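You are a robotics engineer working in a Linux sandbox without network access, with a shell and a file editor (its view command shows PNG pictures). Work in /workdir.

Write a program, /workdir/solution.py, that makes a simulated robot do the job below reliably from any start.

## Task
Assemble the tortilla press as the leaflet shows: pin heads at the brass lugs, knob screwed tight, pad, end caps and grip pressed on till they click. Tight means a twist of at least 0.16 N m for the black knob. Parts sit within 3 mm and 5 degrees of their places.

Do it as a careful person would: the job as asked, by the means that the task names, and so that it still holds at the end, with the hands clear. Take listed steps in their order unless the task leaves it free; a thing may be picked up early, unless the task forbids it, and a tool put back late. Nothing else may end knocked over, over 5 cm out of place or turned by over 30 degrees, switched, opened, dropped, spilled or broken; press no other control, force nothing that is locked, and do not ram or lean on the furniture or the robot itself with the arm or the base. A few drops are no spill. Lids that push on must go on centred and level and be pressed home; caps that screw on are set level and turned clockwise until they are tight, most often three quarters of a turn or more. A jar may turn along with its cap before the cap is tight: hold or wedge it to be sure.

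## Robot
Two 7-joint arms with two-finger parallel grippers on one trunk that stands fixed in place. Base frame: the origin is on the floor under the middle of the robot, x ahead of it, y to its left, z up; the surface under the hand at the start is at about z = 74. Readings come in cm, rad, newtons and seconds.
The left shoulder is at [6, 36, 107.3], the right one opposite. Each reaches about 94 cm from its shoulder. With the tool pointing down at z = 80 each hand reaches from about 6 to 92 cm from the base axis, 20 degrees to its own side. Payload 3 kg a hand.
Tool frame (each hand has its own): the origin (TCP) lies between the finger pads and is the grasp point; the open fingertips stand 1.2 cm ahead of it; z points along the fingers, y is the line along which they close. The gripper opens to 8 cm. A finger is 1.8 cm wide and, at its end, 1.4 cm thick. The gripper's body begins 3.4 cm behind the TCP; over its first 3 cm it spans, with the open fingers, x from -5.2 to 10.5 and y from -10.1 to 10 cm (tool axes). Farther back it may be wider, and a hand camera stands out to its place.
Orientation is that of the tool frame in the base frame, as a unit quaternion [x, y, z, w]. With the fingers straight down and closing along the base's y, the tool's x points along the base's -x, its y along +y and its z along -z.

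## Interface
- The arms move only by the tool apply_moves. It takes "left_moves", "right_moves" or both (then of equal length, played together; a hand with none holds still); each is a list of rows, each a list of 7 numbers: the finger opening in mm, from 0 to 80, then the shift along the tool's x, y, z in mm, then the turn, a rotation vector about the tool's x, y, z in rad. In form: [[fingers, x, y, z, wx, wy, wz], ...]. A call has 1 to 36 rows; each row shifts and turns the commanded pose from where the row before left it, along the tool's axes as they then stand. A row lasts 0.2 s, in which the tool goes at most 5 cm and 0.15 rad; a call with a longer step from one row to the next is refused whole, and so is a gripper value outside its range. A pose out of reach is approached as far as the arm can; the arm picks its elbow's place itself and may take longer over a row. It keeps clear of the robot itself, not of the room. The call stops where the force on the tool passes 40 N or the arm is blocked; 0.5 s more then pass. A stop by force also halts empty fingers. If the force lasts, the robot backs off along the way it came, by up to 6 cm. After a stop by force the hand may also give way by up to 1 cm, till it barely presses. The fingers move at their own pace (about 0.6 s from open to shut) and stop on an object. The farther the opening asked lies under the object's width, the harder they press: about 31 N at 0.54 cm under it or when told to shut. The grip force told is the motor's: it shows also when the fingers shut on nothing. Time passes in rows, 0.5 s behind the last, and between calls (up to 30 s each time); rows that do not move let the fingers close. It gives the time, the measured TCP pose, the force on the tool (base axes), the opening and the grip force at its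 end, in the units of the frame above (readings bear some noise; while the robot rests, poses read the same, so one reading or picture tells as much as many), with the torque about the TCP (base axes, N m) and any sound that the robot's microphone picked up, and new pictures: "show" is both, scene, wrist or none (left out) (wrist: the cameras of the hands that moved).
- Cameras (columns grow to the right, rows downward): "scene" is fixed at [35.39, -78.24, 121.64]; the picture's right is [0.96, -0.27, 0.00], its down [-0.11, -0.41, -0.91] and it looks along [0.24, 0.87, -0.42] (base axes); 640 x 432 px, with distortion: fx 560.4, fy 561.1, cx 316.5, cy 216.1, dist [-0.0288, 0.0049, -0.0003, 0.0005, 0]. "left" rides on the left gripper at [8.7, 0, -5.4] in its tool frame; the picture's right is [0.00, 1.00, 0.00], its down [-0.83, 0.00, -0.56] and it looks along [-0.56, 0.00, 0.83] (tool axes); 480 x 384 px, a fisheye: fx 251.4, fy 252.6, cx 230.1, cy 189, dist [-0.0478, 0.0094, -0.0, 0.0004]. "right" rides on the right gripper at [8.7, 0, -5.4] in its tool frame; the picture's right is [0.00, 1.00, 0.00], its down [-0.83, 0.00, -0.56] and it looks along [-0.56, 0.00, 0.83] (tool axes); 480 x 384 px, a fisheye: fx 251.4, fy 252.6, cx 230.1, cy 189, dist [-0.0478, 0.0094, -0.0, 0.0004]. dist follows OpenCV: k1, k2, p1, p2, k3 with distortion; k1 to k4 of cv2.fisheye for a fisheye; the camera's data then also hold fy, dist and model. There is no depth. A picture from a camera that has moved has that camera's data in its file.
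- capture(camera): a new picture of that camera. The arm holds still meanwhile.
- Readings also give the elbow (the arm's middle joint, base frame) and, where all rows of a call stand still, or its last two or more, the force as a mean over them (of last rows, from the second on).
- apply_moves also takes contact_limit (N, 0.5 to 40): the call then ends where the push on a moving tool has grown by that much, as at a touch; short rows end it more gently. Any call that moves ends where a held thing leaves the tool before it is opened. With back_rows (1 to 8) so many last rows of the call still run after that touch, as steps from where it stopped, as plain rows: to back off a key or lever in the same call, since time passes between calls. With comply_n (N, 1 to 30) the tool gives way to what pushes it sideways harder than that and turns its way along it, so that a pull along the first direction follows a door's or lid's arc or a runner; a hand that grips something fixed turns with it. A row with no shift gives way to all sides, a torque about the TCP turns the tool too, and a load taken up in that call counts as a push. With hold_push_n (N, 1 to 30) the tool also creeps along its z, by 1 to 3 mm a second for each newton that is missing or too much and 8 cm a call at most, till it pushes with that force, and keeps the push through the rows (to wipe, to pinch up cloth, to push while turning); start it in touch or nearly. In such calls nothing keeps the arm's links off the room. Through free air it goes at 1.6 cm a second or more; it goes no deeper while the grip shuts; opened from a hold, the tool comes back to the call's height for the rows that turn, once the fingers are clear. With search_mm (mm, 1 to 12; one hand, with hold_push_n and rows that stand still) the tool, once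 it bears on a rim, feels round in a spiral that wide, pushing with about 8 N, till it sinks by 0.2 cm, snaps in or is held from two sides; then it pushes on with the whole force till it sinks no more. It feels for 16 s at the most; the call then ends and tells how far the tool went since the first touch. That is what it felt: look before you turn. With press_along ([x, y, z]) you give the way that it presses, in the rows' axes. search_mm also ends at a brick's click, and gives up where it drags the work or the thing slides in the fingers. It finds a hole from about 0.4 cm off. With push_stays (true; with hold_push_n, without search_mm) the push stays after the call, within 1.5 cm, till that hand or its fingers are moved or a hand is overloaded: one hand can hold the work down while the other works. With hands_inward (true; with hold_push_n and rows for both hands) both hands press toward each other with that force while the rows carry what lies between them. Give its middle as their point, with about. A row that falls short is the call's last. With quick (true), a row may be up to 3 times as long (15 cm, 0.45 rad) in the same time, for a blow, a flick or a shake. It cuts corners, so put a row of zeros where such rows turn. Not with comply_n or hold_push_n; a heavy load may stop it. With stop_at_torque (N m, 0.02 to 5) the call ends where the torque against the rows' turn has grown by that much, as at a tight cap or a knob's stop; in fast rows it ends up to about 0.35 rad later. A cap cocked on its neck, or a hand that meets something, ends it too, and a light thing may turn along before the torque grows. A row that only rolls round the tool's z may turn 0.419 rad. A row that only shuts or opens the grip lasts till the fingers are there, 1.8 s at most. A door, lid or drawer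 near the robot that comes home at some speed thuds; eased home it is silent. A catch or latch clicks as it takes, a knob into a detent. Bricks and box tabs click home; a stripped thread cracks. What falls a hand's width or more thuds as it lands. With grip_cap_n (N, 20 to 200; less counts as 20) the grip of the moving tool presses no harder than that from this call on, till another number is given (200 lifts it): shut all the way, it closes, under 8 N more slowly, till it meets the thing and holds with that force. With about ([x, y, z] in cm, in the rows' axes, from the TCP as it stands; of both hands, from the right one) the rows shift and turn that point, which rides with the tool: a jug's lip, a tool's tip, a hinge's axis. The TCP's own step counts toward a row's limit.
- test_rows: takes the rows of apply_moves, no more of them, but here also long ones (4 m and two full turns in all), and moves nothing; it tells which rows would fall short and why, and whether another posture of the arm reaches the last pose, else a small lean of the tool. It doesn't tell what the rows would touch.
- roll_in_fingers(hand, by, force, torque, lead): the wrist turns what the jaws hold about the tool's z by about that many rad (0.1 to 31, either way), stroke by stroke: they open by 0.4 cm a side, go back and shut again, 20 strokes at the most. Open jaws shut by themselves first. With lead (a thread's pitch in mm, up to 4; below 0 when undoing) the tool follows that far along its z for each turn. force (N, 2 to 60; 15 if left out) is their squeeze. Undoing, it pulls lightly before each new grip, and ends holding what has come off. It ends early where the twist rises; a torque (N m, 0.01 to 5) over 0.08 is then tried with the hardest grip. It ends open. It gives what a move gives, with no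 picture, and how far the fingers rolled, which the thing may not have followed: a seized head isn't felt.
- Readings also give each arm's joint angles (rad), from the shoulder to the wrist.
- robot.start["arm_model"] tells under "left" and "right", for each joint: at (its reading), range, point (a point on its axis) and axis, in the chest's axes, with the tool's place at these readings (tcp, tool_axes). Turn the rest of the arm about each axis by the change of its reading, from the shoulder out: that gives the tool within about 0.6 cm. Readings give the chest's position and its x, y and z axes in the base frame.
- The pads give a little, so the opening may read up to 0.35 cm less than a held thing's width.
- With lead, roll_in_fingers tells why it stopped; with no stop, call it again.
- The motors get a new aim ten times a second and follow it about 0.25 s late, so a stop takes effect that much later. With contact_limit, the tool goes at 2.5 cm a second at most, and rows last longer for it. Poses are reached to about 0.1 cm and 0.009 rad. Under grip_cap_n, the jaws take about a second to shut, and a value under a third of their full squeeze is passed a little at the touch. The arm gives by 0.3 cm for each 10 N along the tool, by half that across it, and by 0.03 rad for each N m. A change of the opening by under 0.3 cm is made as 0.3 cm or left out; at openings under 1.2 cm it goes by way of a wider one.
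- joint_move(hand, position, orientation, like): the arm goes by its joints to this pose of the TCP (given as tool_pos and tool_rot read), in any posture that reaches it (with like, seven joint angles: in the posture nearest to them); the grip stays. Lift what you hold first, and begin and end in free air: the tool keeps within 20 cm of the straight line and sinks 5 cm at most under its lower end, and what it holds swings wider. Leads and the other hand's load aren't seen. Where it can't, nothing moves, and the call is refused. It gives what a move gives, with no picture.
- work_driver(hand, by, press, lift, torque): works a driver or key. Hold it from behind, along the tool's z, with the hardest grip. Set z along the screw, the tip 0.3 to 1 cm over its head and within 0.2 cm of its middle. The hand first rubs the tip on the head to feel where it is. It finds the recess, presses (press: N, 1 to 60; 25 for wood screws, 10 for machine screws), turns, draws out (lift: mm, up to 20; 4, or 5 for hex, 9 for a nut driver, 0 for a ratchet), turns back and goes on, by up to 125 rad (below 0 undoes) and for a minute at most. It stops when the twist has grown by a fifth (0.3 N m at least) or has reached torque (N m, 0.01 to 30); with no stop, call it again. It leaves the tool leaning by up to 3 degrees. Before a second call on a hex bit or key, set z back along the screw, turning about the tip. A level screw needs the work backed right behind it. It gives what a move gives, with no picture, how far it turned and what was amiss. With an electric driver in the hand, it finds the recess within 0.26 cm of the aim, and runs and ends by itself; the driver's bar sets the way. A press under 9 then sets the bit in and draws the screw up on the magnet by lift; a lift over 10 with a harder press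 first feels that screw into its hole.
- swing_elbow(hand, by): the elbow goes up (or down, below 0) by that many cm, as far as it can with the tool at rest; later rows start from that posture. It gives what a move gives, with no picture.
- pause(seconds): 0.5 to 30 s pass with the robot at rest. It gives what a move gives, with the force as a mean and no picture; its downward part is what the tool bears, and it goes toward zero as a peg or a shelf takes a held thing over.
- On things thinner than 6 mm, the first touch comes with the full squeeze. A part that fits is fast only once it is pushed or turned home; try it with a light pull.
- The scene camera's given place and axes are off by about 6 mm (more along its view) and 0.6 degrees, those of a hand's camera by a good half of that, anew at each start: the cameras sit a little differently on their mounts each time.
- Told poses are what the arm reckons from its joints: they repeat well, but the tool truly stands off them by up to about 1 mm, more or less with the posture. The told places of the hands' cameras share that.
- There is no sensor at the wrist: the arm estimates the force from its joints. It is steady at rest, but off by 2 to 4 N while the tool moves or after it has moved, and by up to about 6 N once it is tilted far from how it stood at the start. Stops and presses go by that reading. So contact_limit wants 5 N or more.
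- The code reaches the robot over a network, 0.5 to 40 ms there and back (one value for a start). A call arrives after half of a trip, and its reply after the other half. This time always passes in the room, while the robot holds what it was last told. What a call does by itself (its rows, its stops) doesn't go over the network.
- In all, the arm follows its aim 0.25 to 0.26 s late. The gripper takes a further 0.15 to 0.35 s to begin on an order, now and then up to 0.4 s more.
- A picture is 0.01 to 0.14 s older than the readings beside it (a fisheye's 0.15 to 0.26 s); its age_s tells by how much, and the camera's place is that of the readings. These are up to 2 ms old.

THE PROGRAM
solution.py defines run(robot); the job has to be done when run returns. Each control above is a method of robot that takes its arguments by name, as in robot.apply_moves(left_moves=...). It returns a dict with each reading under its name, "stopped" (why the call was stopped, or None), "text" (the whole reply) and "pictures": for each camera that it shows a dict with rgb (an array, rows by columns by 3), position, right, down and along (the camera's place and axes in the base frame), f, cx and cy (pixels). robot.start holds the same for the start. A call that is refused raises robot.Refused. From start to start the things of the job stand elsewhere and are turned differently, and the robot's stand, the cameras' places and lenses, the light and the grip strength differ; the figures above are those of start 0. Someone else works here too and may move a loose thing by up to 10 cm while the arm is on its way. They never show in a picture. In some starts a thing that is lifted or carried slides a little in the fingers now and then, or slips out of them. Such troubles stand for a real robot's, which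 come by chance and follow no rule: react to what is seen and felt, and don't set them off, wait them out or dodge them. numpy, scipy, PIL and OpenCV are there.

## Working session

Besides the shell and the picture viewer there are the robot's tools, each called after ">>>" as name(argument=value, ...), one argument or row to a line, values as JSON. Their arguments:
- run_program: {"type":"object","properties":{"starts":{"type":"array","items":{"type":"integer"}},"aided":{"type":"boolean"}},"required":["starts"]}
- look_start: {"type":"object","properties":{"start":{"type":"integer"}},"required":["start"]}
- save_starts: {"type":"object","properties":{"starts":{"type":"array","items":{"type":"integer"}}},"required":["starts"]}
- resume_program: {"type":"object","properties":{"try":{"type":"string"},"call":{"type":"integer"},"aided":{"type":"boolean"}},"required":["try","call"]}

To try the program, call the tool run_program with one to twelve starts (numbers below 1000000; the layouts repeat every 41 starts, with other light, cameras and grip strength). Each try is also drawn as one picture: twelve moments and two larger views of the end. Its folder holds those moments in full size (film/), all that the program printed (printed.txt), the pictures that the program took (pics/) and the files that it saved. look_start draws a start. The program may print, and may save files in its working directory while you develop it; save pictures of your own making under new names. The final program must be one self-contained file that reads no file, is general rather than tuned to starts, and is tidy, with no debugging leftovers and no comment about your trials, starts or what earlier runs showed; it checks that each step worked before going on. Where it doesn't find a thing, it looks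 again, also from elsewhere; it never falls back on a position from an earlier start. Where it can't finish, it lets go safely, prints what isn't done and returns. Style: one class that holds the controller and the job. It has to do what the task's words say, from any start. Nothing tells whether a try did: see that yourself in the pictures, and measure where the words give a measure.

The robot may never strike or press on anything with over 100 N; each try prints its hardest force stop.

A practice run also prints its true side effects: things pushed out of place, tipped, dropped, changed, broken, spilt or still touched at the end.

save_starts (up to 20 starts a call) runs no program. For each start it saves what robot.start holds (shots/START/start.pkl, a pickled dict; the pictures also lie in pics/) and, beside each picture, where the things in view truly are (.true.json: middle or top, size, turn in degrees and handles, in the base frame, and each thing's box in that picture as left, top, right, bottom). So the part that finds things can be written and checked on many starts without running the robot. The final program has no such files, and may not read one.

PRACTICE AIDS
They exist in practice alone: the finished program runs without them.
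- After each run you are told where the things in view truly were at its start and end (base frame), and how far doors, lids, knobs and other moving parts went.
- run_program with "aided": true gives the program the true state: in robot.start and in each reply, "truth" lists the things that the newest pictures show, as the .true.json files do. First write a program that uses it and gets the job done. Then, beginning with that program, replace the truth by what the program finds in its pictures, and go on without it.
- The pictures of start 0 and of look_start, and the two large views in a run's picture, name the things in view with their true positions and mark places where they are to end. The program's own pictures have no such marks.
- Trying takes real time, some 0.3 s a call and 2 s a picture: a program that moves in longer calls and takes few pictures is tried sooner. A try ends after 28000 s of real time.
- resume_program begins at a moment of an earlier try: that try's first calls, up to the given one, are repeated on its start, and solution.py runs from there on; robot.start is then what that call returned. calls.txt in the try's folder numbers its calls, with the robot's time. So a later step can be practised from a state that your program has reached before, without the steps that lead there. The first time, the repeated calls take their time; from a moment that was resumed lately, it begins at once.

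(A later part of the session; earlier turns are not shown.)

```bash
cd /workdir && sed -n 1,390p src/d_job.py
```

```text
# ---------------------------------------------------------------- the robot at work

TRIES = 16                               # how often a step is begun before the job is given up
SQUEEZED = 7.35                          # the fingers' opening over a pin's head and its clicked cap
PIN_AIMS = (0, 0), (2, 0), (-1.5, 0), (4, 0), (1, 1.5), (1, -1.5), (6, 0)       # how far a pin may droop and swerve
CAP_AIMS = (0, 0.11), (0, 0.18), (0, 0.04), (0.08, 0.11), (-0.08, 0.11)     # beside and over the pin's axis
GRIP_AIMS = (0, 0), (0, 0.25), (0, -0.25), (0.25, 0), (-0.25, 0)


class PressAssembly:
    """Moves the arms, keeps track of the parts and does the job."""

    def __init__(self, robot):
        self.robot, self.reading = robot, robot.start
        self.aim = {hand: self.tool(hand) for hand in SIDE}
        self.fingers = dict.fromkeys(SIDE, 8.0)
        self.mount = {hand: fit_mount(self.reading["pictures"][hand], self.tool(hand), hand) for hand in SIDE}
        self.board = self.press = self.held = None
        self.loose, self.fitted, self.cradles = [], [], []
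        self.clicks, self.fallen = 0, set()

    # ------------------------------------------------------------ moving

    def tool(self, hand):
        turned = Rotation.from_quat(self.reading[f"{hand}_tool_rot"]).as_rotvec()
        return twist(np.r_[self.reading[f"{hand}_tool_pos"], turned])

    def opening(self, hand):
        return self.reading[f"{hand}_opening"]

    def holds(self, hand):
        return self.held is not None and self.held.hand == hand

    def command(self, control, **arguments):
        try:
            self.reading = getattr(self.robot, control)(**arguments)
        except self.robot.Refused as refusal:
            raise RuntimeError("the robot refused a move") from refusal
        self.clicks += "snap" in self.reading["text"]

    def take_note(self, hand, aim, may_touch=False):
        """Keeps track of the commanded pose after a move, and raises what went wrong in it."""
        lag, stop = untwist(inv(aim) @ self.tool(hand)), self.reading["stopped"]
        on_aim = not stop and norm(lag[:3]) < 0.15 and norm(lag[3:]) < 0.01
        self.aim[hand] = aim @ twist(0.3 * lag) if on_aim else self.tool(hand)
        if "left the tool" in self.reading["text"]:
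            if self.held:
                self.fallen.add(self.held.part.name)
            self.lose_hold()
            raise RuntimeError("a part slipped out of the fingers")
        if "out of reach" in self.reading["text"] or (stop and not may_touch):
            raise RuntimeError(f"the {hand} arm was held up")
        return bool(stop)

    def drive(self, hand, path, pace=4.5, **options):
        """Moves the tool through poses, at most pace cm a row. Tells whether it ended at a touch."""
        poses = [self.aim[hand]]
        for goal in path:
            start, way = poses[-1], untwist(inv(poses[-1]) @ goal)
            count = int(max(norm(way[:3]) / pace, norm(way[3:]) / 0.12)) + 1
            poses += [start @ twist(way * (k + 1) / count) for k in range(count)]
        for first in range(0, len(poses) - 1, 36):
            leg = poses[first:first + 37]
            rows = [np.r_[self.fingers[hand], untwist(inv(a) @ b)] for a, b in zip(leg, leg[1:])]
            rows = np.round(rows * np.repeat([10, 1], [4, 3]), 6).tolist()
            self.command("apply_moves", **{f"{hand}_moves": rows}, **options)
            if self.take_note(hand, leg[-1], may_touch=bool(options)):
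                return True
        return False

    def set_fingers(self, hand, opening):
        self.fingers[hand] = min(opening, 8.0)
        self.drive(hand, [self.aim[hand]] * 2)
        return self.opening(hand)

    def home_in(self, hand, goal):
        """Works off what friction in the joints leaves of a move."""
        self.drive(hand, [goal], 1.0)
        for _ in range(4):
            if norm((self.tool(hand) - goal)[:3, 3]) > 0.07:
                self.aim[hand] = self.tool(hand)
                self.drive(hand, [goal])

    def travel(self, hand, goal, alone=True):
        """Goes to a pose over the top of all things. Long ways are taken by the joints, which keeps the elbow in."""
        if alone and apart(self.aim[OTHER[hand]], PARK[OTHER[hand]]) > 2:
            self.travel(OTHER[hand], PARK[OTHER[hand]], alone=False)
        start = self.aim[hand]
        load = carry(self.held.hold, self.held.part.kind.shape.corners) if self.holds(hand) else [(0, 0, 1.5)]
        far = apart(start, goal) > 12 or norm(untwist(inv(start) @ goal)[3:]) > 0.5
        hang = max(-(np.vstack([load, CAMERA_EDGE]) @ pose[Z, :3]).min() + 8 * (1 + pose[Z, Z]) for pose in (start, goal))
        height = BOARD + 9.6 + 2 * far + hang
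        up, over = (shift(z=max(height - pose[Z, 3], 0)) @ pose for pose in (start, goal))
        if far:
            self.drive(hand, [up], 3.0)
            self.command("joint_move", hand=hand, position=over[:3, 3].tolist(), like=posture(hand, over),
                         orientation=Rotation.from_matrix(over[:3, :3]).as_quat().tolist())
            self.take_note(hand, over)
        self.drive(hand, [goal] if far else [up, over, goal], 3.0)

    def rise(self, hand):
        self.drive(hand, [shift(z=4) @ self.aim[hand]], 1.2)

    def easiest(self, tools, opening):
        """The hand, and the index among these tool poses, that is the least trouble."""
        efforts = np.array([effort(hand, tools, self.board) for hand in SIDE]) + crowding(tools, opening, self.posts())
        which, index = np.unravel_index(efforts.argmin(), efforts.shape)
        return list(SIDE)[which], index

    # ------------------------------------------------------------ looking

    def bodies(self, but=None):
        """The shapes and poses of the known things that aren't in a hand."""
        return [(part.kind.shape, part.pose) for part in [self.press, *self.loose] if part and part is not but]

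    def posts(self, but=None):
        parts = [part for part in [self.press, *self.loose] if part and part is not but]
        return np.vstack([np.zeros((0, 4)), *(posts_at(part.kind.posts, part.pose) for part in parts), *self.cradles])

    def view(self, hand):
        picture, tool = self.reading["pictures"][hand], self.tool(hand)
        if self.opening(hand) > 7.95 and self.mount[hand].share < 0.75:
            self.mount[hand] = max(self.mount[hand], fit_mount(picture, tool, hand), key=lambda fit: fit.share)
        return make_view(picture, tool, self.mount[hand].pose, [(finger_shape(self.opening(hand)), tool)], hand)

    def look(self, hand):
        """A picture with the arm at rest. It also tells how a held part now sits in the fingers."""
        self.drive(hand, [self.aim[hand]] * 3, show="wrist")
        view = self.view(hand)
        if self.holds(hand):
            self.sense_hold(view)
            view.screens.append((self.held.part.kind.shape, self.tool(hand) @ self.held.hold))
        return view

    def sense_hold(self, view):
        """A held part may sink between the fingers, or tilt."""
        tool, shape, others = self.tool(view.hand), self.held.part.kind.shape, self.bodies()
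        tilted = [tool @ turn(Y, pitch) @ self.held.hold for pitch in range(-12, 13, 2)]
        slid = search([view], shape, tilted, lattice(1.2, 0.06, tool[:3, [Z]].T), others)
        fit = refit([view], shape, tool @ self.held.hold, slid[:2], HELD, tool, others)
        self.held.sure = fit.share > GLIMPSED and abs(self.opening(view.hand) - self.held.part.kind.width) < 0.15
        if fit.share > SEEN:
            self.held.hold = inv(tool) @ fit.pose

    def look_from(self, hand, tool):
        if not self.holds(hand):
            self.fingers[hand] = 8.0
        self.travel(hand, within_reach(hand, tool))
        return self.look(hand)

    def look_around(self, pose, height, hand=None):
        """Two pictures of a place from a height over the board, along and against its x axis."""
        hand = hand or (self.held.hand if self.held else "left" if pose[Y, 3] > 0 else "right")
        roll = wrist_roll(hand, self.aim[hand])
        tools = sorted(level(pose, BOARD + height) @ FLIPS, key=lambda tool: abs(wrist_roll(hand, tool) - roll))
        return [self.look_from(hand, tool) for tool in tools]

    def sightings(self, kind, views, frame, half, height, masks):
        """The spots at a height over the table where the views show a kind of part's colour: their strength,
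        their place and the two nearest views of one hand."""
        frame = level(frame, height + min(carry(kind.rests[0], kind.shape.centre)[Z], 2.4))
        for strength, point in spots(views, kind, frame, half, 0.25 if kind.shape.radius < 8 else 0.45, masks):
            showing = sorted((view for view in views if in_frame(view, project(view, UPRIGHT, point))),
                             key=lambda view: norm(view.camera[:3, 3] - point))
            if strength > 0.4 and showing and on_table(self.board, point, kind):
                yield min(strength, 1.3), point, [view for view in showing if view.hand == showing[0].hand][:2]

    def find(self, kind, views, frame, half, count=1, but=None, fallen=False):
        """Up to count fits of a kind of part within half of a frame, the surest first."""
        others, found = self.bodies(but), []
        views = [apart_from(view, [(SLAB, self.board), *others]) for view in views]
        sightings = list(islice(self.sightings(kind, views, frame, half, BOARD, others), count + 2 + fallen))
        if fallen:
            masks = [(LUGS, self.press.pose), *others[1:]]
            masks += [(part.kind.shape, self.press.pose @ part.place) for part in self.fitted[1:]]
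            sightings += islice(self.sightings(kind, views, frame, half, BOARD + 3, masks), count + 1)
        for strength, point, nearest in sightings:
            edge = inset(self.board, point)
            grounds = [BOARD] * int(edge > -1.5) + [TABLE] * int(edge < 1.5)
            fit = max((settle(nearest, kind, point, ground, others) for ground in grounds), key=lambda fit: fit.evidence)
            if fallen and min(elbow_room(np.zeros((1, 4)), shift(*point), self.posts(but)), abs(edge)) < kind.shape.radius:
                leaning = prop_up(nearest, kind, point, others)
                fit = leaning if leaning.share > max(1.15 * fit.share, PLAIN) else fit
            if fit.share > (SEEN if kind.shape.radius < 8 else GLIMPSED) and fit.ends > 0.2:
                found.append((fit.share * strength, fit))
        fits = []
        for _, fit in sorted(found, key=lambda pair: -pair[0]):
            if all(norm(carry(fit.pose - other.pose, kind.shape.centre)) > 1.5 for other in fits):
                fits.append(fit)
        return fits[:count]

    def find_board(self):
        """Finds the board in the first pictures, or else from other places."""
        views = [self.view(hand) for hand in SIDE]
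        guesses = [shift(60, 0, BOARD) @ shift(*move) @ turn(Z, yaw) for move in lattice(24, 8) for yaw in range(-8, 9, 2)]
        for ahead in (42, 58, None):
            likely = search(views, SLAB, guesses, lattice(4, 0.5))[:20]
            fit = max((refine(views, SLAB, pose, LYING) for pose in likely), key=lambda fit: fit.evidence)
            if fit.share > SEEN:
                self.board = level(fit.pose, BOARD)
                return views
            if ahead:
                views += [self.look_from(hand, shift(ahead, 18 * side, 106) @ DOWN) for hand, side in SIDE.items()]
        raise RuntimeError("the board is nowhere to be seen")

    def survey(self, views=(), thorough=False):
        """Finds the press and the parts still to be fitted; while any is missing it looks from more places."""
        views, wanted = list(views), [step.name for step in STEPS[len(self.fitted) + bool(self.held):]]
        names = sorted(set(wanted), key=lambda name: (-np.prod(KINDS[name].outline), name))
        for ahead, yaw in ((-10, 0), (2, 0), (-4, 80), (-4, -80)):
            views += [self.look_from(hand, self.board @ shift(ahead, aside, 19) @ turn(Z, yaw) @ DOWN)
                      for hand, aside in (("left", 3), ("left", 29), ("right", -22))]
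            if thorough and yaw >= 0:
                continue
            self.loose, press = [], self.press_kind()
            for fit in self.find(press, views, self.board, BOARD_HALF + 10, but=self.press):
                self.press = SimpleNamespace(name="press", kind=press, pose=fit.pose)
            for name in names:
                fits = self.find(KINDS[name], views, self.board, BOARD_HALF + 10, wanted.count(name), fallen=name in self.fallen)
                self.loose += [SimpleNamespace(name=name, kind=KINDS[name], pose=fit.pose) for fit in fits]
            if self.press and len(self.loose) == len(wanted):
                return
        if not self.press:
            raise RuntimeError("the base is nowhere to be seen")

    def track(self, part, views):
        """Refits a loose part that is about where it was."""
        shape, others = part.kind.shape, self.bodies(part)
        fit = refit(views, shape, part.pose, [hunt(views, shape, part.pose, others)], LYING, others=others)
        if fit.share < SHOWING:
            raise RuntimeError(f"the {part.name} isn't where it was")
        part.pose = fit.pose

    def locate(self, part, hand=None):
        """Takes a close look at a loose part, following it if it has been moved."""
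        for _ in range(3):
            middle = shift(*carry(part.pose, part.kind.shape.centre) - part.pose[:3, 3]) @ part.pose
            views = self.look_around(middle, 10 + part.kind.shape.radius / 2, hand)
            fits = self.find(part.kind, views, middle, (14, 14), but=part, fallen=part.name in self.fallen)
            if not fits:
                break
            part.pose = fits[0].pose
            if part.name in ("cap", "grip"):
                part.pose = hole_ahead(views, part.kind.shape, part.pose, self.bodies(part))
            askew = not part.kind.even and abs(part.pose[:3, X] @ level(middle, 0)[:3, Y]) > 0.6
            if norm(carry(part.pose, part.kind.shape.centre)[:2] - middle[:2, 3]) < 2.5 and not askew:
                return views
        self.survey()
        raise RuntimeError(f"the {part.name} had to be searched for")

    def calibrate(self, hand):
        """Settles how a camera sits on its hand, by the base."""
        views, mount = self.locate(self.press, hand), self.mount[hand].pose
        for view in views:
            view.camera = view.tool @ mount
        self.mount[hand] = SimpleNamespace(pose=true_up(views, self.press.kind.shape, self.press.pose) @ mount, share=1.0)

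    # ------------------------------------------------------------ the press so far

    def press_kind(self):
        """The base with all that is fitted to it, as one kind of part."""
        parts = [(KINDS["base"], UPRIGHT)] + [(part.kind, part.step.seat) for part in self.fitted]
        solids = [carry(place, solid) for of, place in parts for solid in of.shape.solids]
        posts = np.vstack([posts_at(of.posts, place) for of, place in parts])
        return kind(make_shape(solids, KINDS["base"].shape.rings), RED if self.fitted else STEEL, (16, 16), posts,
                    [(0, 0, 0)])

    def seat(self, step):
        """Where a step's part belongs in the base's frame, given how its host now lies."""
        host = next((part for part in self.fitted if part.name == step.host), None)
        return host.place @ inv(host.step.seat) @ step.seat if host else step.seat

    def misfit(self, part):
        """A fitted part's shift and turn from its seat, in its own axes."""
        return untwist(inv(self.seat(part.step)) @ part.place)

    def track_press(self, views, *names):
        """Refits the base by its lugs, and then the named ones of the parts that have some play."""
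        press, whole = self.press, self.press.kind.shape
        others = [(DISC, press.pose)] + [(part.kind.shape, press.pose @ part.place) for part in self.fitted]
        rivals = [hunt(views, whole, press.pose, self.bodies(press)), hunt(views, LUGS, press.pose, others)]
        fit = refit(views, LUGS, press.pose, rivals, STANDING, others=others)
        if fit.share > SEEN:
            press.pose = fit.pose
        elif judge(views, whole, press.pose).share < 0.5:
            raise RuntimeError("the press isn't where it was")
        for part in self.fitted:
            if part.name in names:
                self.measure(part, views)

    def measure(self, part, views):
        """Refits a fitted part, which may have swung about its hinge or stand off its seat. Tells whether it shows."""
        seat, shape, hinge = self.press.pose @ self.seat(part.step), part.kind.shape, self.press.pose @ part.step.joint
        others = [(KINDS["base"].shape, self.press.pose)] + [
            (other.kind.shape, self.press.pose @ other.place) for other in self.fitted if other is not part]
        if part.name in PLAY:
            swung = [hinge @ turn(Z, yaw) @ inv(hinge) @ seat for yaw in np.arange(-4, 4.1, 0.5)]
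            rivals = search(views, shape, swung, lattice(2.0, 0.1, seat[:3, [X]].T), others)
            fit = refit(views, shape, seat, rivals[:1], SWINGING, hinge, others, margin=0.97)
        else:
            pose, way = self.press.pose @ part.place, part.step.way
            drawn = [seat @ shift(*-way * back) for back in np.arange(0.15 if part.name == "pin" else -0.5, 2.2, 0.5)]
            rivals = search(views, shape, drawn, lattice(0.25, 0.05, (seat[:3, :3] * (0.55 + 0.45 * np.abs(way))).T), others)
            fit = refit(views, shape, pose, rivals[:3], [*0.06 + 0.17 * np.abs(way), 1, 1, 1], pose, others)
        if fit.share > SHOWING:
            self.move_fitted(part, inv(self.press.pose) @ fit.pose)
        return fit.share > SHOWING

    def move_fitted(self, part, place):
        """Notes a new place of a fitted part, which takes along what sits on it."""
        moved = place @ inv(part.place)
        for other in self.fitted:
            if other is part or other.step.host == part.name:
                other.place = moved @ other.place

    def inspect(self, part):
        """Looks at the press from both sides and refits it. Tells whether a fitted part shows on it."""
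        views = self.look_around(self.press.pose @ shift(part.step.joint[X, 3] / 2) @ turn(Z, 90), 16)
        self.track_press(views, *PLAY.keys() - {part.name})
        return self.measure(part, views)

    # ------------------------------------------------------------ handling

    def close_on(self, hand, tool, width):
        """Comes down from over a grasp and shuts the fingers on something so wide."""
        self.home_in(hand, tool @ shift(z=-3))
        if self.drive(hand, [tool], 0.4, contact_limit=9) and norm((self.tool(hand) - tool)[:3, 3]) > 0.4:
            raise RuntimeError("the fingers met something on the way down")
        if abs(self.set_fingers(hand, 0) - width) > 0.27:
            raise RuntimeError("the fingers didn't close on the part")

    def grasp(self, hand, part, grasp, width):
        """Takes hold of a part after a last look at it. Gives its pose in the tool's frame."""
        self.fingers[hand] = min(width + GAPE, 8.0)
        self.travel(hand, part.pose @ grasp @ shift(z=-7.5))
        self.track(part, [self.look(hand)])
        self.close_on(hand, part.pose @ grasp, width)
        slack = untwist(inv(self.tool(hand)) @ part.pose @ grasp) * [1, 0, 1, 0, 1, 0]
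        return twist(slack) @ inv(grasp)

    def pick(self, hand, part, kind, index):
        hold = self.grasp(hand, part, kind.grasps[index], kind.width)
        self.held = SimpleNamespace(part=part, hand=hand, hold=hold, sure=True)
        self.loose = [other for other in self.loose if other is not part]
        self.rise(hand)

    def lose_hold(self):
        """Notes that the held part is loose again, about where the hand is."""
        if self.held:
            self.held.part.pose = self.tool(self.held.hand) @ self.held.hold
            self.loose.insert(0, self.held.part)
            self.held = None

    def let_go(self, hand, gap=0.9):
        """Opens the fingers and lifts them clear; if they still cling to something, it wriggles them free."""
        if self.holds(hand):
            self.lose_hold()
        low = self.aim[hand]
        for _ in range(3):
            self.set_fingers(hand, self.opening(hand) + gap)
            if not self.drive(hand, [low @ shift(z=-3.5)], 0.4, contact_limit=7):
                return
            self.drive(hand, [low, low @ turn(Z, 4), low @ turn(Z, -4), low], 0.4)
        raise RuntimeError("the fingers cling to a part")

    def put_down(self, pose):
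        """Sets the held part down on the board, turned as in pose."""
        hand, held = self.held.hand, self.held
        pose = shift(z=BOARD - carry(pose, held.part.kind.shape.corners)[:, Z].min()) @ pose
        self.travel(hand, shift(z=3) @ pose @ inv(held.hold))
        self.look(hand)
        self.drive(hand, [shift(z=-0.3) @ pose @ inv(held.hold)], 0.2, contact_limit=6)
        self.let_go(hand)

    def free_places(self, part):
        """Poses of a part all over the board, and the effort that crowding and distance add to each."""
        lying = shift(z=-carry(rest_of(part), part.kind.shape.corners)[:, Z].min()) @ rest_of(part)
        frames = np.array([self.board @ shift(u, v) for u in range(-14, 13, 2) for v in range(-34, 35, 2)])
        frames = (frames[:, None] @ np.array([turn(Z, yaw) for yaw in range(0, 360, 20)])).reshape(-1, 4, 4)
        own = posts_at(part.kind.posts, lying)
        room = elbow_room(own, frames, self.posts(part))
        edge = (inset(self.board, carry(frames, own[:, :3] * [0.25, 0.25, 0])) - own[:, 2]).min(-1)
        efforts = price((4 - room) / 2.5, (4 - edge) / 3.5) + norm(frames[:, :2, 3] - part.pose[:2, 3], axis=1) / 100
        return (frames @ lying)[efforts < TOO_HARD], efforts[efforts < TOO_HARD]

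    def move_aside(self, part, sequel):
        """Carries a part to the free place from which the sequel, a function of its pose, is easiest."""
        (places, efforts), posts = self.free_places(part), self.posts(part)
```

```bash
cd /workdir && sed -n 391,770p src/d_job.py
```

```text
        ways = sorted(handles(part), key=lambda way: way.extra + taking(way, part.pose, self.board, posts).min())[:6]
        totals = np.array([way.extra + sum(taking(way, poses, self.board, posts) for poses in (part.pose, places))
                           for way in ways]) + (efforts + sequel(places))[:, None, None]
        if not totals.size or totals.min() > TOO_HARD:
            self.place_base()
            raise RuntimeError(f"no hand can take the {part.name} where it lies")
        way, place, which, index = np.unravel_index(totals.argmin(), totals.shape)
        self.pick(list(SIDE)[which], part, ways[way], index)
        self.put_down(places[place])

    def set_aside(self):
        """Puts the held part down on a free place."""
        held = self.held
        places, efforts = self.free_places(held.part)
        tools = places @ inv(held.hold)
        efforts += effort(held.hand, tools, self.board) + crowding(tools, 5.0, self.posts())
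        self.put_down(places[efforts.argmin()])

    def tip_over(self, part):
        """Gives a part that lies wrong a quarter turn: the hand takes it leaning one way and sets it down leaning
        the other. It first brings it to a place where the arm can lean so without turning its forearm."""
        hub, width, _ = pinches(part)[0]
        leaning = SimpleNamespace(grasps=hub @ shift(z=0.2) @ np.array([turn(Y, 45), turn(Y, -27)]) @ DOWN, width=width)

        def tipping(poses):
            skew = np.stack([heading(poses @ hub) - bearing(hand, poses @ hub @ DOWN) for hand in SIDE], -1)
            return taking(leaning, poses, self.board, self.posts(part)).sum(-1) + price(np.abs(np.sin(np.radians(skew))) / 0.5)
        if not lies_flat(part, self.board) or tipping(part.pose).min() > TOO_HARD:
            self.move_aside(part, lambda poses: tipping(poses).min(-1) * 3)
        else:
            self.pick(list(SIDE)[tipping(part.pose).argmin()], part, leaning, 0)
            self.put_down(part.pose @ leaning.grasps[1] @ inv(leaning.grasps[0]))

    def roll_over(self, lever):
        """Rolls the lever onto its next face by twisting its round end, which has to stand out over the board's edge."""
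        hub = shift(-9.4) @ turn(X, -90 * np.sign(lever.pose[Z, Y]))
        ends = np.array([turn(X, -24), shift(z=0.33) @ turn(X, 31)])
        twisting = SimpleNamespace(grasps=hub @ ends @ shift(z=0.3) @ DOWN, width=1.1)

        def rolling(poses):
            return taking(twisting, poses, self.board, self.posts(lever)).sum(-1)
        if not lies_flat(lever, self.board) or rolling(lever.pose).min() > TOO_HARD:
            self.move_aside(lever, lambda poses: rolling(poses @ shift(0.8)).min(-1))
        else:
            hand = list(SIDE)[rolling(lever.pose).argmin()]
            self.grasp(hand, lever, twisting.grasps[0], twisting.width)
            self.drive(hand, [lever.pose @ twisting.grasps[1]], contact_limit=15)
            self.let_go(hand, 1.9)

    def take(self, step):
        """Ends holding a step's part in a way that lets the hand fit it."""
        kind = step.kind
        if step.name in PLAY or seating(step, self.press.pose, self.board).min() > TOO_HARD:
            self.place_base()
        seat = seating(step, self.press.pose, self.board)

        def direct(poses):
            return pairing(kind, taking(kind, poses, self.board, self.posts(part)), seat - seat.min())
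        for _ in range(7):
            if all(part.name != step.name for part in self.loose):
                self.survey()
            part = next((part for part in self.loose if part.name == step.name), None)
            if part is None:
                raise RuntimeError(f"the {step.name} is nowhere to be seen")
            self.locate(part)
            if not right_side_up(part):
                (self.roll_over if part.name == "lever" else self.tip_over)(part)
            elif direct(part.pose).min() > TOO_HARD:
                self.move_aside(part, lambda poses: direct(poses).min((-1, -2)))
            else:
                which, index = np.unravel_index(direct(part.pose).argmin(), seat.shape)
                self.pick(list(SIDE)[which], part, kind, index)
                if kind.even:
                    self.held.hold = self.held.hold @ kind.grasps[index] @ inv(kind.grasps[seat[which].argmin()])
                return
        raise RuntimeError(f"the {step.name} can't be brought into a fit position")

    def place_base(self):
        """Drags the base to where both arms can reach all of its joints."""
        for _ in range(7):
            plan = plan_drag(self.press.pose, self.board, self.loose, self.posts(self.press), len(self.fitted))
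            if plan is None:
                return
            hand, grasp, poses = plan
            before = self.press.pose
            self.grasp(hand, self.press, grasp, 2 * LUG_SIDE)
            path = [shift(z=0.25) @ self.press.pose @ inv(before) @ pose @ grasp for pose in poses]
            snagged = self.drive(hand, path, 0.8, contact_limit=25)
            self.drive(hand, [shift(z=-0.25) @ self.aim[hand]], 0.2, contact_limit=15)
            self.press.pose = level(self.tool(hand) @ inv(grasp), BOARD)
            self.let_go(hand, 2.0)
            self.track_press(self.locate(self.press))
            if snagged:
                self.survey()

    # ------------------------------------------------------------ fitting

    def seat_tool(self, step, back):
        """The tool's pose that puts the held part back cm short of its seat."""
        return self.press.pose @ self.seat(step) @ shift(*-step.way * back) @ inv(self.held.hold)

    def short_by(self, step):
        part = self.tool(self.held.hand) @ self.held.hold
        return -(inv(self.press.pose @ self.seat(step)) @ part)[:3, 3] @ step.way

    def line_up(self, step):
        """Brings the held part before its joint, looking at both from above and from close by."""
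        hand = self.held.hand
        joint = carry(self.press.pose, step.joint[:3, 3])
        over = shift(*joint[:2], max(joint[Z] + 8, BOARD + 12.5)) @ turn(Z, heading(self.seat_tool(step, 0) @ DOWN)) @ DOWN
        over, aside = (self.seat_tool(step, 7) @ shift(6), 16) if step.name == "lid" else (over, 5)
        tool = min((within_reach(hand, over @ shift(y=side * aside)) for side in (-1, 1)),
                   key=lambda tool: apart(tool, self.press.pose) - 2 * apart(tool, over) + effort(hand, tool, self.board)
                   + tool[X, 3] / 4)
        views = [self.look_from(hand, tool)]
        self.track_press(views, step.host)
        self.travel(hand, shift(z=3.5) @ self.seat_tool(step, step.entry + 1.2))
        if self.drive(hand, [self.seat_tool(step, step.entry + 1.2)], 0.5, contact_limit=9):
            raise RuntimeError(f"the {step.name} met something on its way")
        self.track_press([*views, self.look(hand)], step.host)
        if not self.held.sure:
            raise RuntimeError(f"the {step.name} has shifted in the fingers")
        self.home_in(hand, self.seat_tool(step, step.entry + 0.3))

    def lower(self, step):
        """Lowers the lid or the lever between its lugs, swaying it so that it finds the gap."""
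        hand, backs = self.held.hand, np.linspace(step.entry + 0.2, step.entry - 0.6, 33)
        path = [self.seat_tool(step, back) @ shift(y=0.2 * np.sin(k * np.pi / 4)) for k, back in enumerate(backs)]
        self.drive(hand, path)
        for _ in range(3):
            self.drive(hand, [self.seat_tool(step, -0.5)], 0.12, contact_limit=7)
            if not 0.2 < self.short_by(step) < step.entry - 0.8:
                return

    def push_on(self, step):
        """Presses the pad onto the rib, or the knob onto its stud, feeling for the way in."""
        hand = self.held.hand
        self.drive(hand, [self.aim[hand]] * 3, hold_push_n=28 if step.name == "pad" else 8, search_mm=3)

    def slide_in(self, step):
        """Pushes a pin or the grip along its axis in stages, till it meets something."""
        hand = self.held.hand
        for back in [*np.arange(self.short_by(step) - 1.3, 0.8, -1.5), -0.1]:
            if self.drive(hand, [self.seat_tool(step, back)], 0.12, contact_limit=6):
                return

    def thread_pin(self, step):
        """Slides a pin through the lugs. Where it catches, the hand backs off and tilts it a little. A last look
        makes sure that it went in and didn't just push the press away."""
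        hand, head = self.held.hand, self.held.hold @ shift(-1)
        for droop, swerve in PIN_AIMS:
            self.held.hold = head @ turn(Y, droop) @ turn(Z, swerve) @ shift(1)
            self.drive(hand, [self.seat_tool(step, min(self.short_by(step), step.entry) + 0.3)], 0.3)
            self.slide_in(step)
            if self.short_by(step) < 0.4:
                self.track_press([self.look(hand)])
            if self.short_by(step) < 0.4:
                return

    def slip_on(self, step):
        """Slips a cap onto its pin. One that catches on the tip only pushes the loose pin back; then the cap's own
        back pushes the pin home again, and the hand aims a little differently."""
        hand, pin = self.held.hand, self.fitted[-1]
        for aside, up in CAP_AIMS:
            aim = shift(0, aside, -up)
            self.home_in(hand, self.seat_tool(step, step.entry + 0.3) @ aim)
            self.drive(hand, [self.seat_tool(step, -0.33) @ aim], 0.12, contact_limit=6)
            if self.measure(pin, [self.look(hand)]) and self.short_by(step) - self.misfit(pin)[X] < 0.075:
                return
            before, behind = (self.seat_tool(step, back) for back in (step.entry + 1, BEHIND_HEAD))
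            self.drive(hand, [before, shift(z=3.5) @ before, shift(z=3.5) @ behind], 1.0)
            self.drive(hand, [behind, behind @ shift(-2.3)], 0.2, contact_limit=6)
            self.drive(hand, [behind], 0.5)
            self.line_up(step)
        self.held.sure = False
        raise RuntimeError("the cap keeps missing its pin")

    def press_grip(self, step):
        """Slides the grip on and presses it till it clicks, while the other hand backs the press."""
        hand, hold, clicks = self.held.hand, self.held.hold, self.clicks
        for aside, up in GRIP_AIMS:
            self.held.hold = hold @ shift(0, aside, -up)
            self.home_in(hand, self.seat_tool(step, step.entry + 0.3))
            self.slide_in(step)
            if self.short_by(step) < step.entry - 1:
                break
        else:
            self.held.hold = hold
            return
        helper = OTHER[hand]
        stop = self.press.pose @ BACKSTOPS[backing(helper, self.press.pose, self.board, self.tool(hand)).argmin()]
        clear = shift(*self.press.pose[:3, X] * 0.7) @ stop
        self.fingers[helper] = 1.5
        self.travel(helper, shift(z=4) @ clear, alone=False)
        self.drive(helper, [clear, shift(*self.press.pose[:3, X] * -0.4) @ stop], 0.2, contact_limit=6)
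        for back in np.arange(self.short_by(step) - 0.5, -3.5, -0.25):
            if self.clicks > clicks or norm(self.reading[f"{hand}_contact_force"]) > 36:
                break
            self.drive(hand, [self.seat_tool(step, back)], 0.1, contact_limit=40)
        self.drive(helper, [clear, shift(z=5) @ clear], 1.0)

    def fit(self, step):
        """Puts the held part on its seat; backs off if it doesn't get there."""
        self.line_up(step)
        hand, part, clicks = self.held.hand, self.held.part, self.clicks
        try:
            {"lid": self.lower, "lever": self.lower, "pin": self.thread_pin, "cap": self.slip_on,
             "pad": self.push_on, "knob": self.push_on, "grip": self.press_grip}[step.name](step)
            part.fast = self.clicks > clicks
            if not part.fast and (step.name in ("pad", "grip") or self.short_by(step) > 0.4):
                raise RuntimeError(f"the {step.name} didn't go home")
        except RuntimeError:
            if self.held and -2.5 < self.short_by(step) < step.entry + 1:
                self.drive(hand, [self.seat_tool(step, step.entry + 1.2)], 0.4)
            raise
        self.held, part.step, part.place = None, step, self.seat(step)
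        self.fitted.append(part)
        self.press.kind = self.press_kind()
        self.let_go(hand, 0.7)

    def reach_for(self, part, grasps, opening):
        """Brings the best hand over a fitted part and refits that. Gives the hand and its grasp."""
        hand, index = self.easiest(self.press.pose @ part.place @ grasps, opening)
        self.fingers[hand] = opening
        self.travel(hand, self.press.pose @ part.place @ grasps[index] @ shift(z=-7.5))
        views = [self.look(hand)]
        self.track_press(views, part.step.host)
        for seen in self.fitted[-2:] if part.name == "cap" else [part]:
            self.measure(seen, views)
        return hand, grasps[index]

    def set_right(self, part):
        """Pinches the lid or the lever where it belongs, which centres it, and slides it along its length."""
        hand, grasp = self.reach_for(part, shift(*PLAY[part.name]) @ FLIPS, part.kind.width + 2.4)
        seat, along = self.press.pose @ part.step.seat, self.misfit(part)[X]
        self.close_on(hand, seat @ shift(along) @ grasp, part.kind.width)
        self.drive(hand, [seat @ grasp], 0.1, contact_limit=9)
        self.move_fitted(part, part.step.seat)
        self.let_go(hand)

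    def crooked(self, part):
        """Whether the lid or the lever has swung aside, or lies so that its pin would miss it."""
        if part.name not in PLAY:
            return False
        off = carry(part.place, PLAY[part.name]) - carry(part.step.seat, PLAY[part.name])
        return np.hypot(off[X] * (1.15 if part is self.fitted[-1] else 0.6), off[Y]) > 0.14

    def straighten(self):
        """Brings the lid and the lever back onto the base's centre line."""
        for part in self.fitted:
            for _ in range(4):
                if self.crooked(part):
                    self.set_right(part)
                    self.inspect(part)

    def click_cap(self, cap):
        """Squeezes the pin's head and the cap together between the fingers."""
        pin, clicks = self.fitted[-2], self.clicks
        hand, grasp = self.reach_for(cap, inv(cap.step.seat) @ cap.step.joint @ shift(0, 0.6, 0.2) @ FLIPS, 8.0)
        middle = (carry(pin.place, (-1.1, 0, 0))[Y] + carry(cap.place, (-0.9, 0, 0))[Y]) / 2
        tool = self.press.pose @ shift(y=middle - 0.6) @ cap.step.seat @ grasp
        self.home_in(hand, tool @ shift(z=-2.3))
        if self.drive(hand, [tool], 0.15, contact_limit=6):
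            raise RuntimeError("a finger landed on the pin's head or on the cap")
        squeezed = self.set_fingers(hand, 0)
        cap.fast = self.clicks > clicks or abs(squeezed - SQUEEZED) < 0.12
        self.let_go(hand)

    def screw_knob(self, knob):
        """Rolls the knob down its stud until the twist shows that it is tight."""
        hand, grasp = self.reach_for(knob, knob.kind.grasps, knob.kind.width + GAPE)
        tool = self.press.pose @ knob.place @ grasp
        self.close_on(hand, tool, knob.kind.width)
        for _ in range(9):
            self.command("roll_in_fingers", hand=hand, by=9, force=20, torque=0.25, lead=1)
            self.aim[hand], self.fingers[hand] = self.tool(hand), self.opening(hand)
            knob.fast = "rose to the torque" in self.reading["text"]
            if knob.fast:
                break
            self.drive(hand, [shift(z=(self.tool(hand) - tool)[Z, 3]) @ tool])
        self.rise(hand)

    def secure(self, part):
        """Checks the part that was fitted last, and makes it fast."""
        if not self.inspect(part) and not part.fast and part.name != "pin":
            part.pose = self.press.pose @ self.fitted.pop().place
            self.loose.insert(0, part)
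            self.fallen.add(part.name)
            self.press.kind = self.press_kind()
            raise RuntimeError(f"the {part.name} isn't on its seat")
        if part.name in ("cap", "knob") and not part.fast:
            (self.click_cap if part.name == "cap" else self.screw_knob)(part)
            self.inspect(part)
            if not part.fast or (part.name == "knob" and self.misfit(part)[Z] > -0.15):
                part.fast = False
                raise RuntimeError(f"the {part.name} isn't fast")
        self.straighten()

    def do_step(self, index):
        if len(self.fitted) <= index:
            if not self.held:
                self.straighten()
                self.take(STEPS[index])
            self.fit(STEPS[index])
        self.secure(self.fitted[index])

    # ------------------------------------------------------------ the job

    def clear_hands(self):
        """Frees the hands that hold no part and lifts both clear."""
        for hand in SIDE:
            low = self.aim[hand][Z, 3] < BOARD + 10
            if self.holds(hand) and self.opening(hand) > 0.8:
                self.drive(hand, [shift(z=4 * low) @ self.aim[hand]], 1.2)
            elif low or self.fingers[hand] == 0:
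                self.let_go(hand, 0.9 if self.fingers[hand] == 0 else 0.4)

    def recover(self, attempt):
        """After a setback: looks where the press now is. A part in hand is put down if it blocks the view, sits
        badly or has failed again and again, or if the press has to be seen to first. One that can't be got hold of
        may have been mistaken, so all is searched anew."""
        before = self.press.pose
        if not self.held and attempt % 4 == 3:
            self.survey(thorough=True)
        if self.held and (self.held.part.name == "lid" or not self.held.sure or attempt % 3 == 0):
            self.set_aside()
        self.track_press(self.locate(self.press), *PLAY)
        if self.held and (apart(before, self.press.pose) > 3 or self.crooked(self.fitted[-1])):
            self.set_aside()

    def persist(self, action, *arguments):
        for attempt in range(TRIES):
            try:
                if attempt:
                    self.clear_hands()
                if attempt and self.press:
                    with suppress(RuntimeError):
                        self.recover(attempt)
                return action(*arguments)
            except RuntimeError:
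                if attempt == TRIES - 1:
                    raise

    def withdraw(self):
        """Puts down what is held and takes both hands away."""
        self.clear_hands()
        if self.held:
            self.set_aside()
        for hand in SIDE:
            self.travel(hand, PARK[hand], alone=False)

    def run(self):
        done = 0
        try:
            self.persist(self.survey, self.find_board())
            self.cradles = [posts_at(CRADLE, part.pose) for part in self.loose if part.name == "pin"]
            for hand in SIDE:
                self.persist(self.calibrate, hand)
            for done in range(len(STEPS)):
                self.persist(self.do_step, done)
            print("The press is assembled.")
        except RuntimeError as setback:
            print(f"Stopped, as {setback}. Not done: {', '.join(step.name for step in STEPS[done:])}.")
        for _ in range(3):
            try:
                return self.withdraw()
            except RuntimeError as setback:
                print(f"The hands aren't clear yet, as {setback}.")


def run(robot):
    PressAssembly(robot).run()
```

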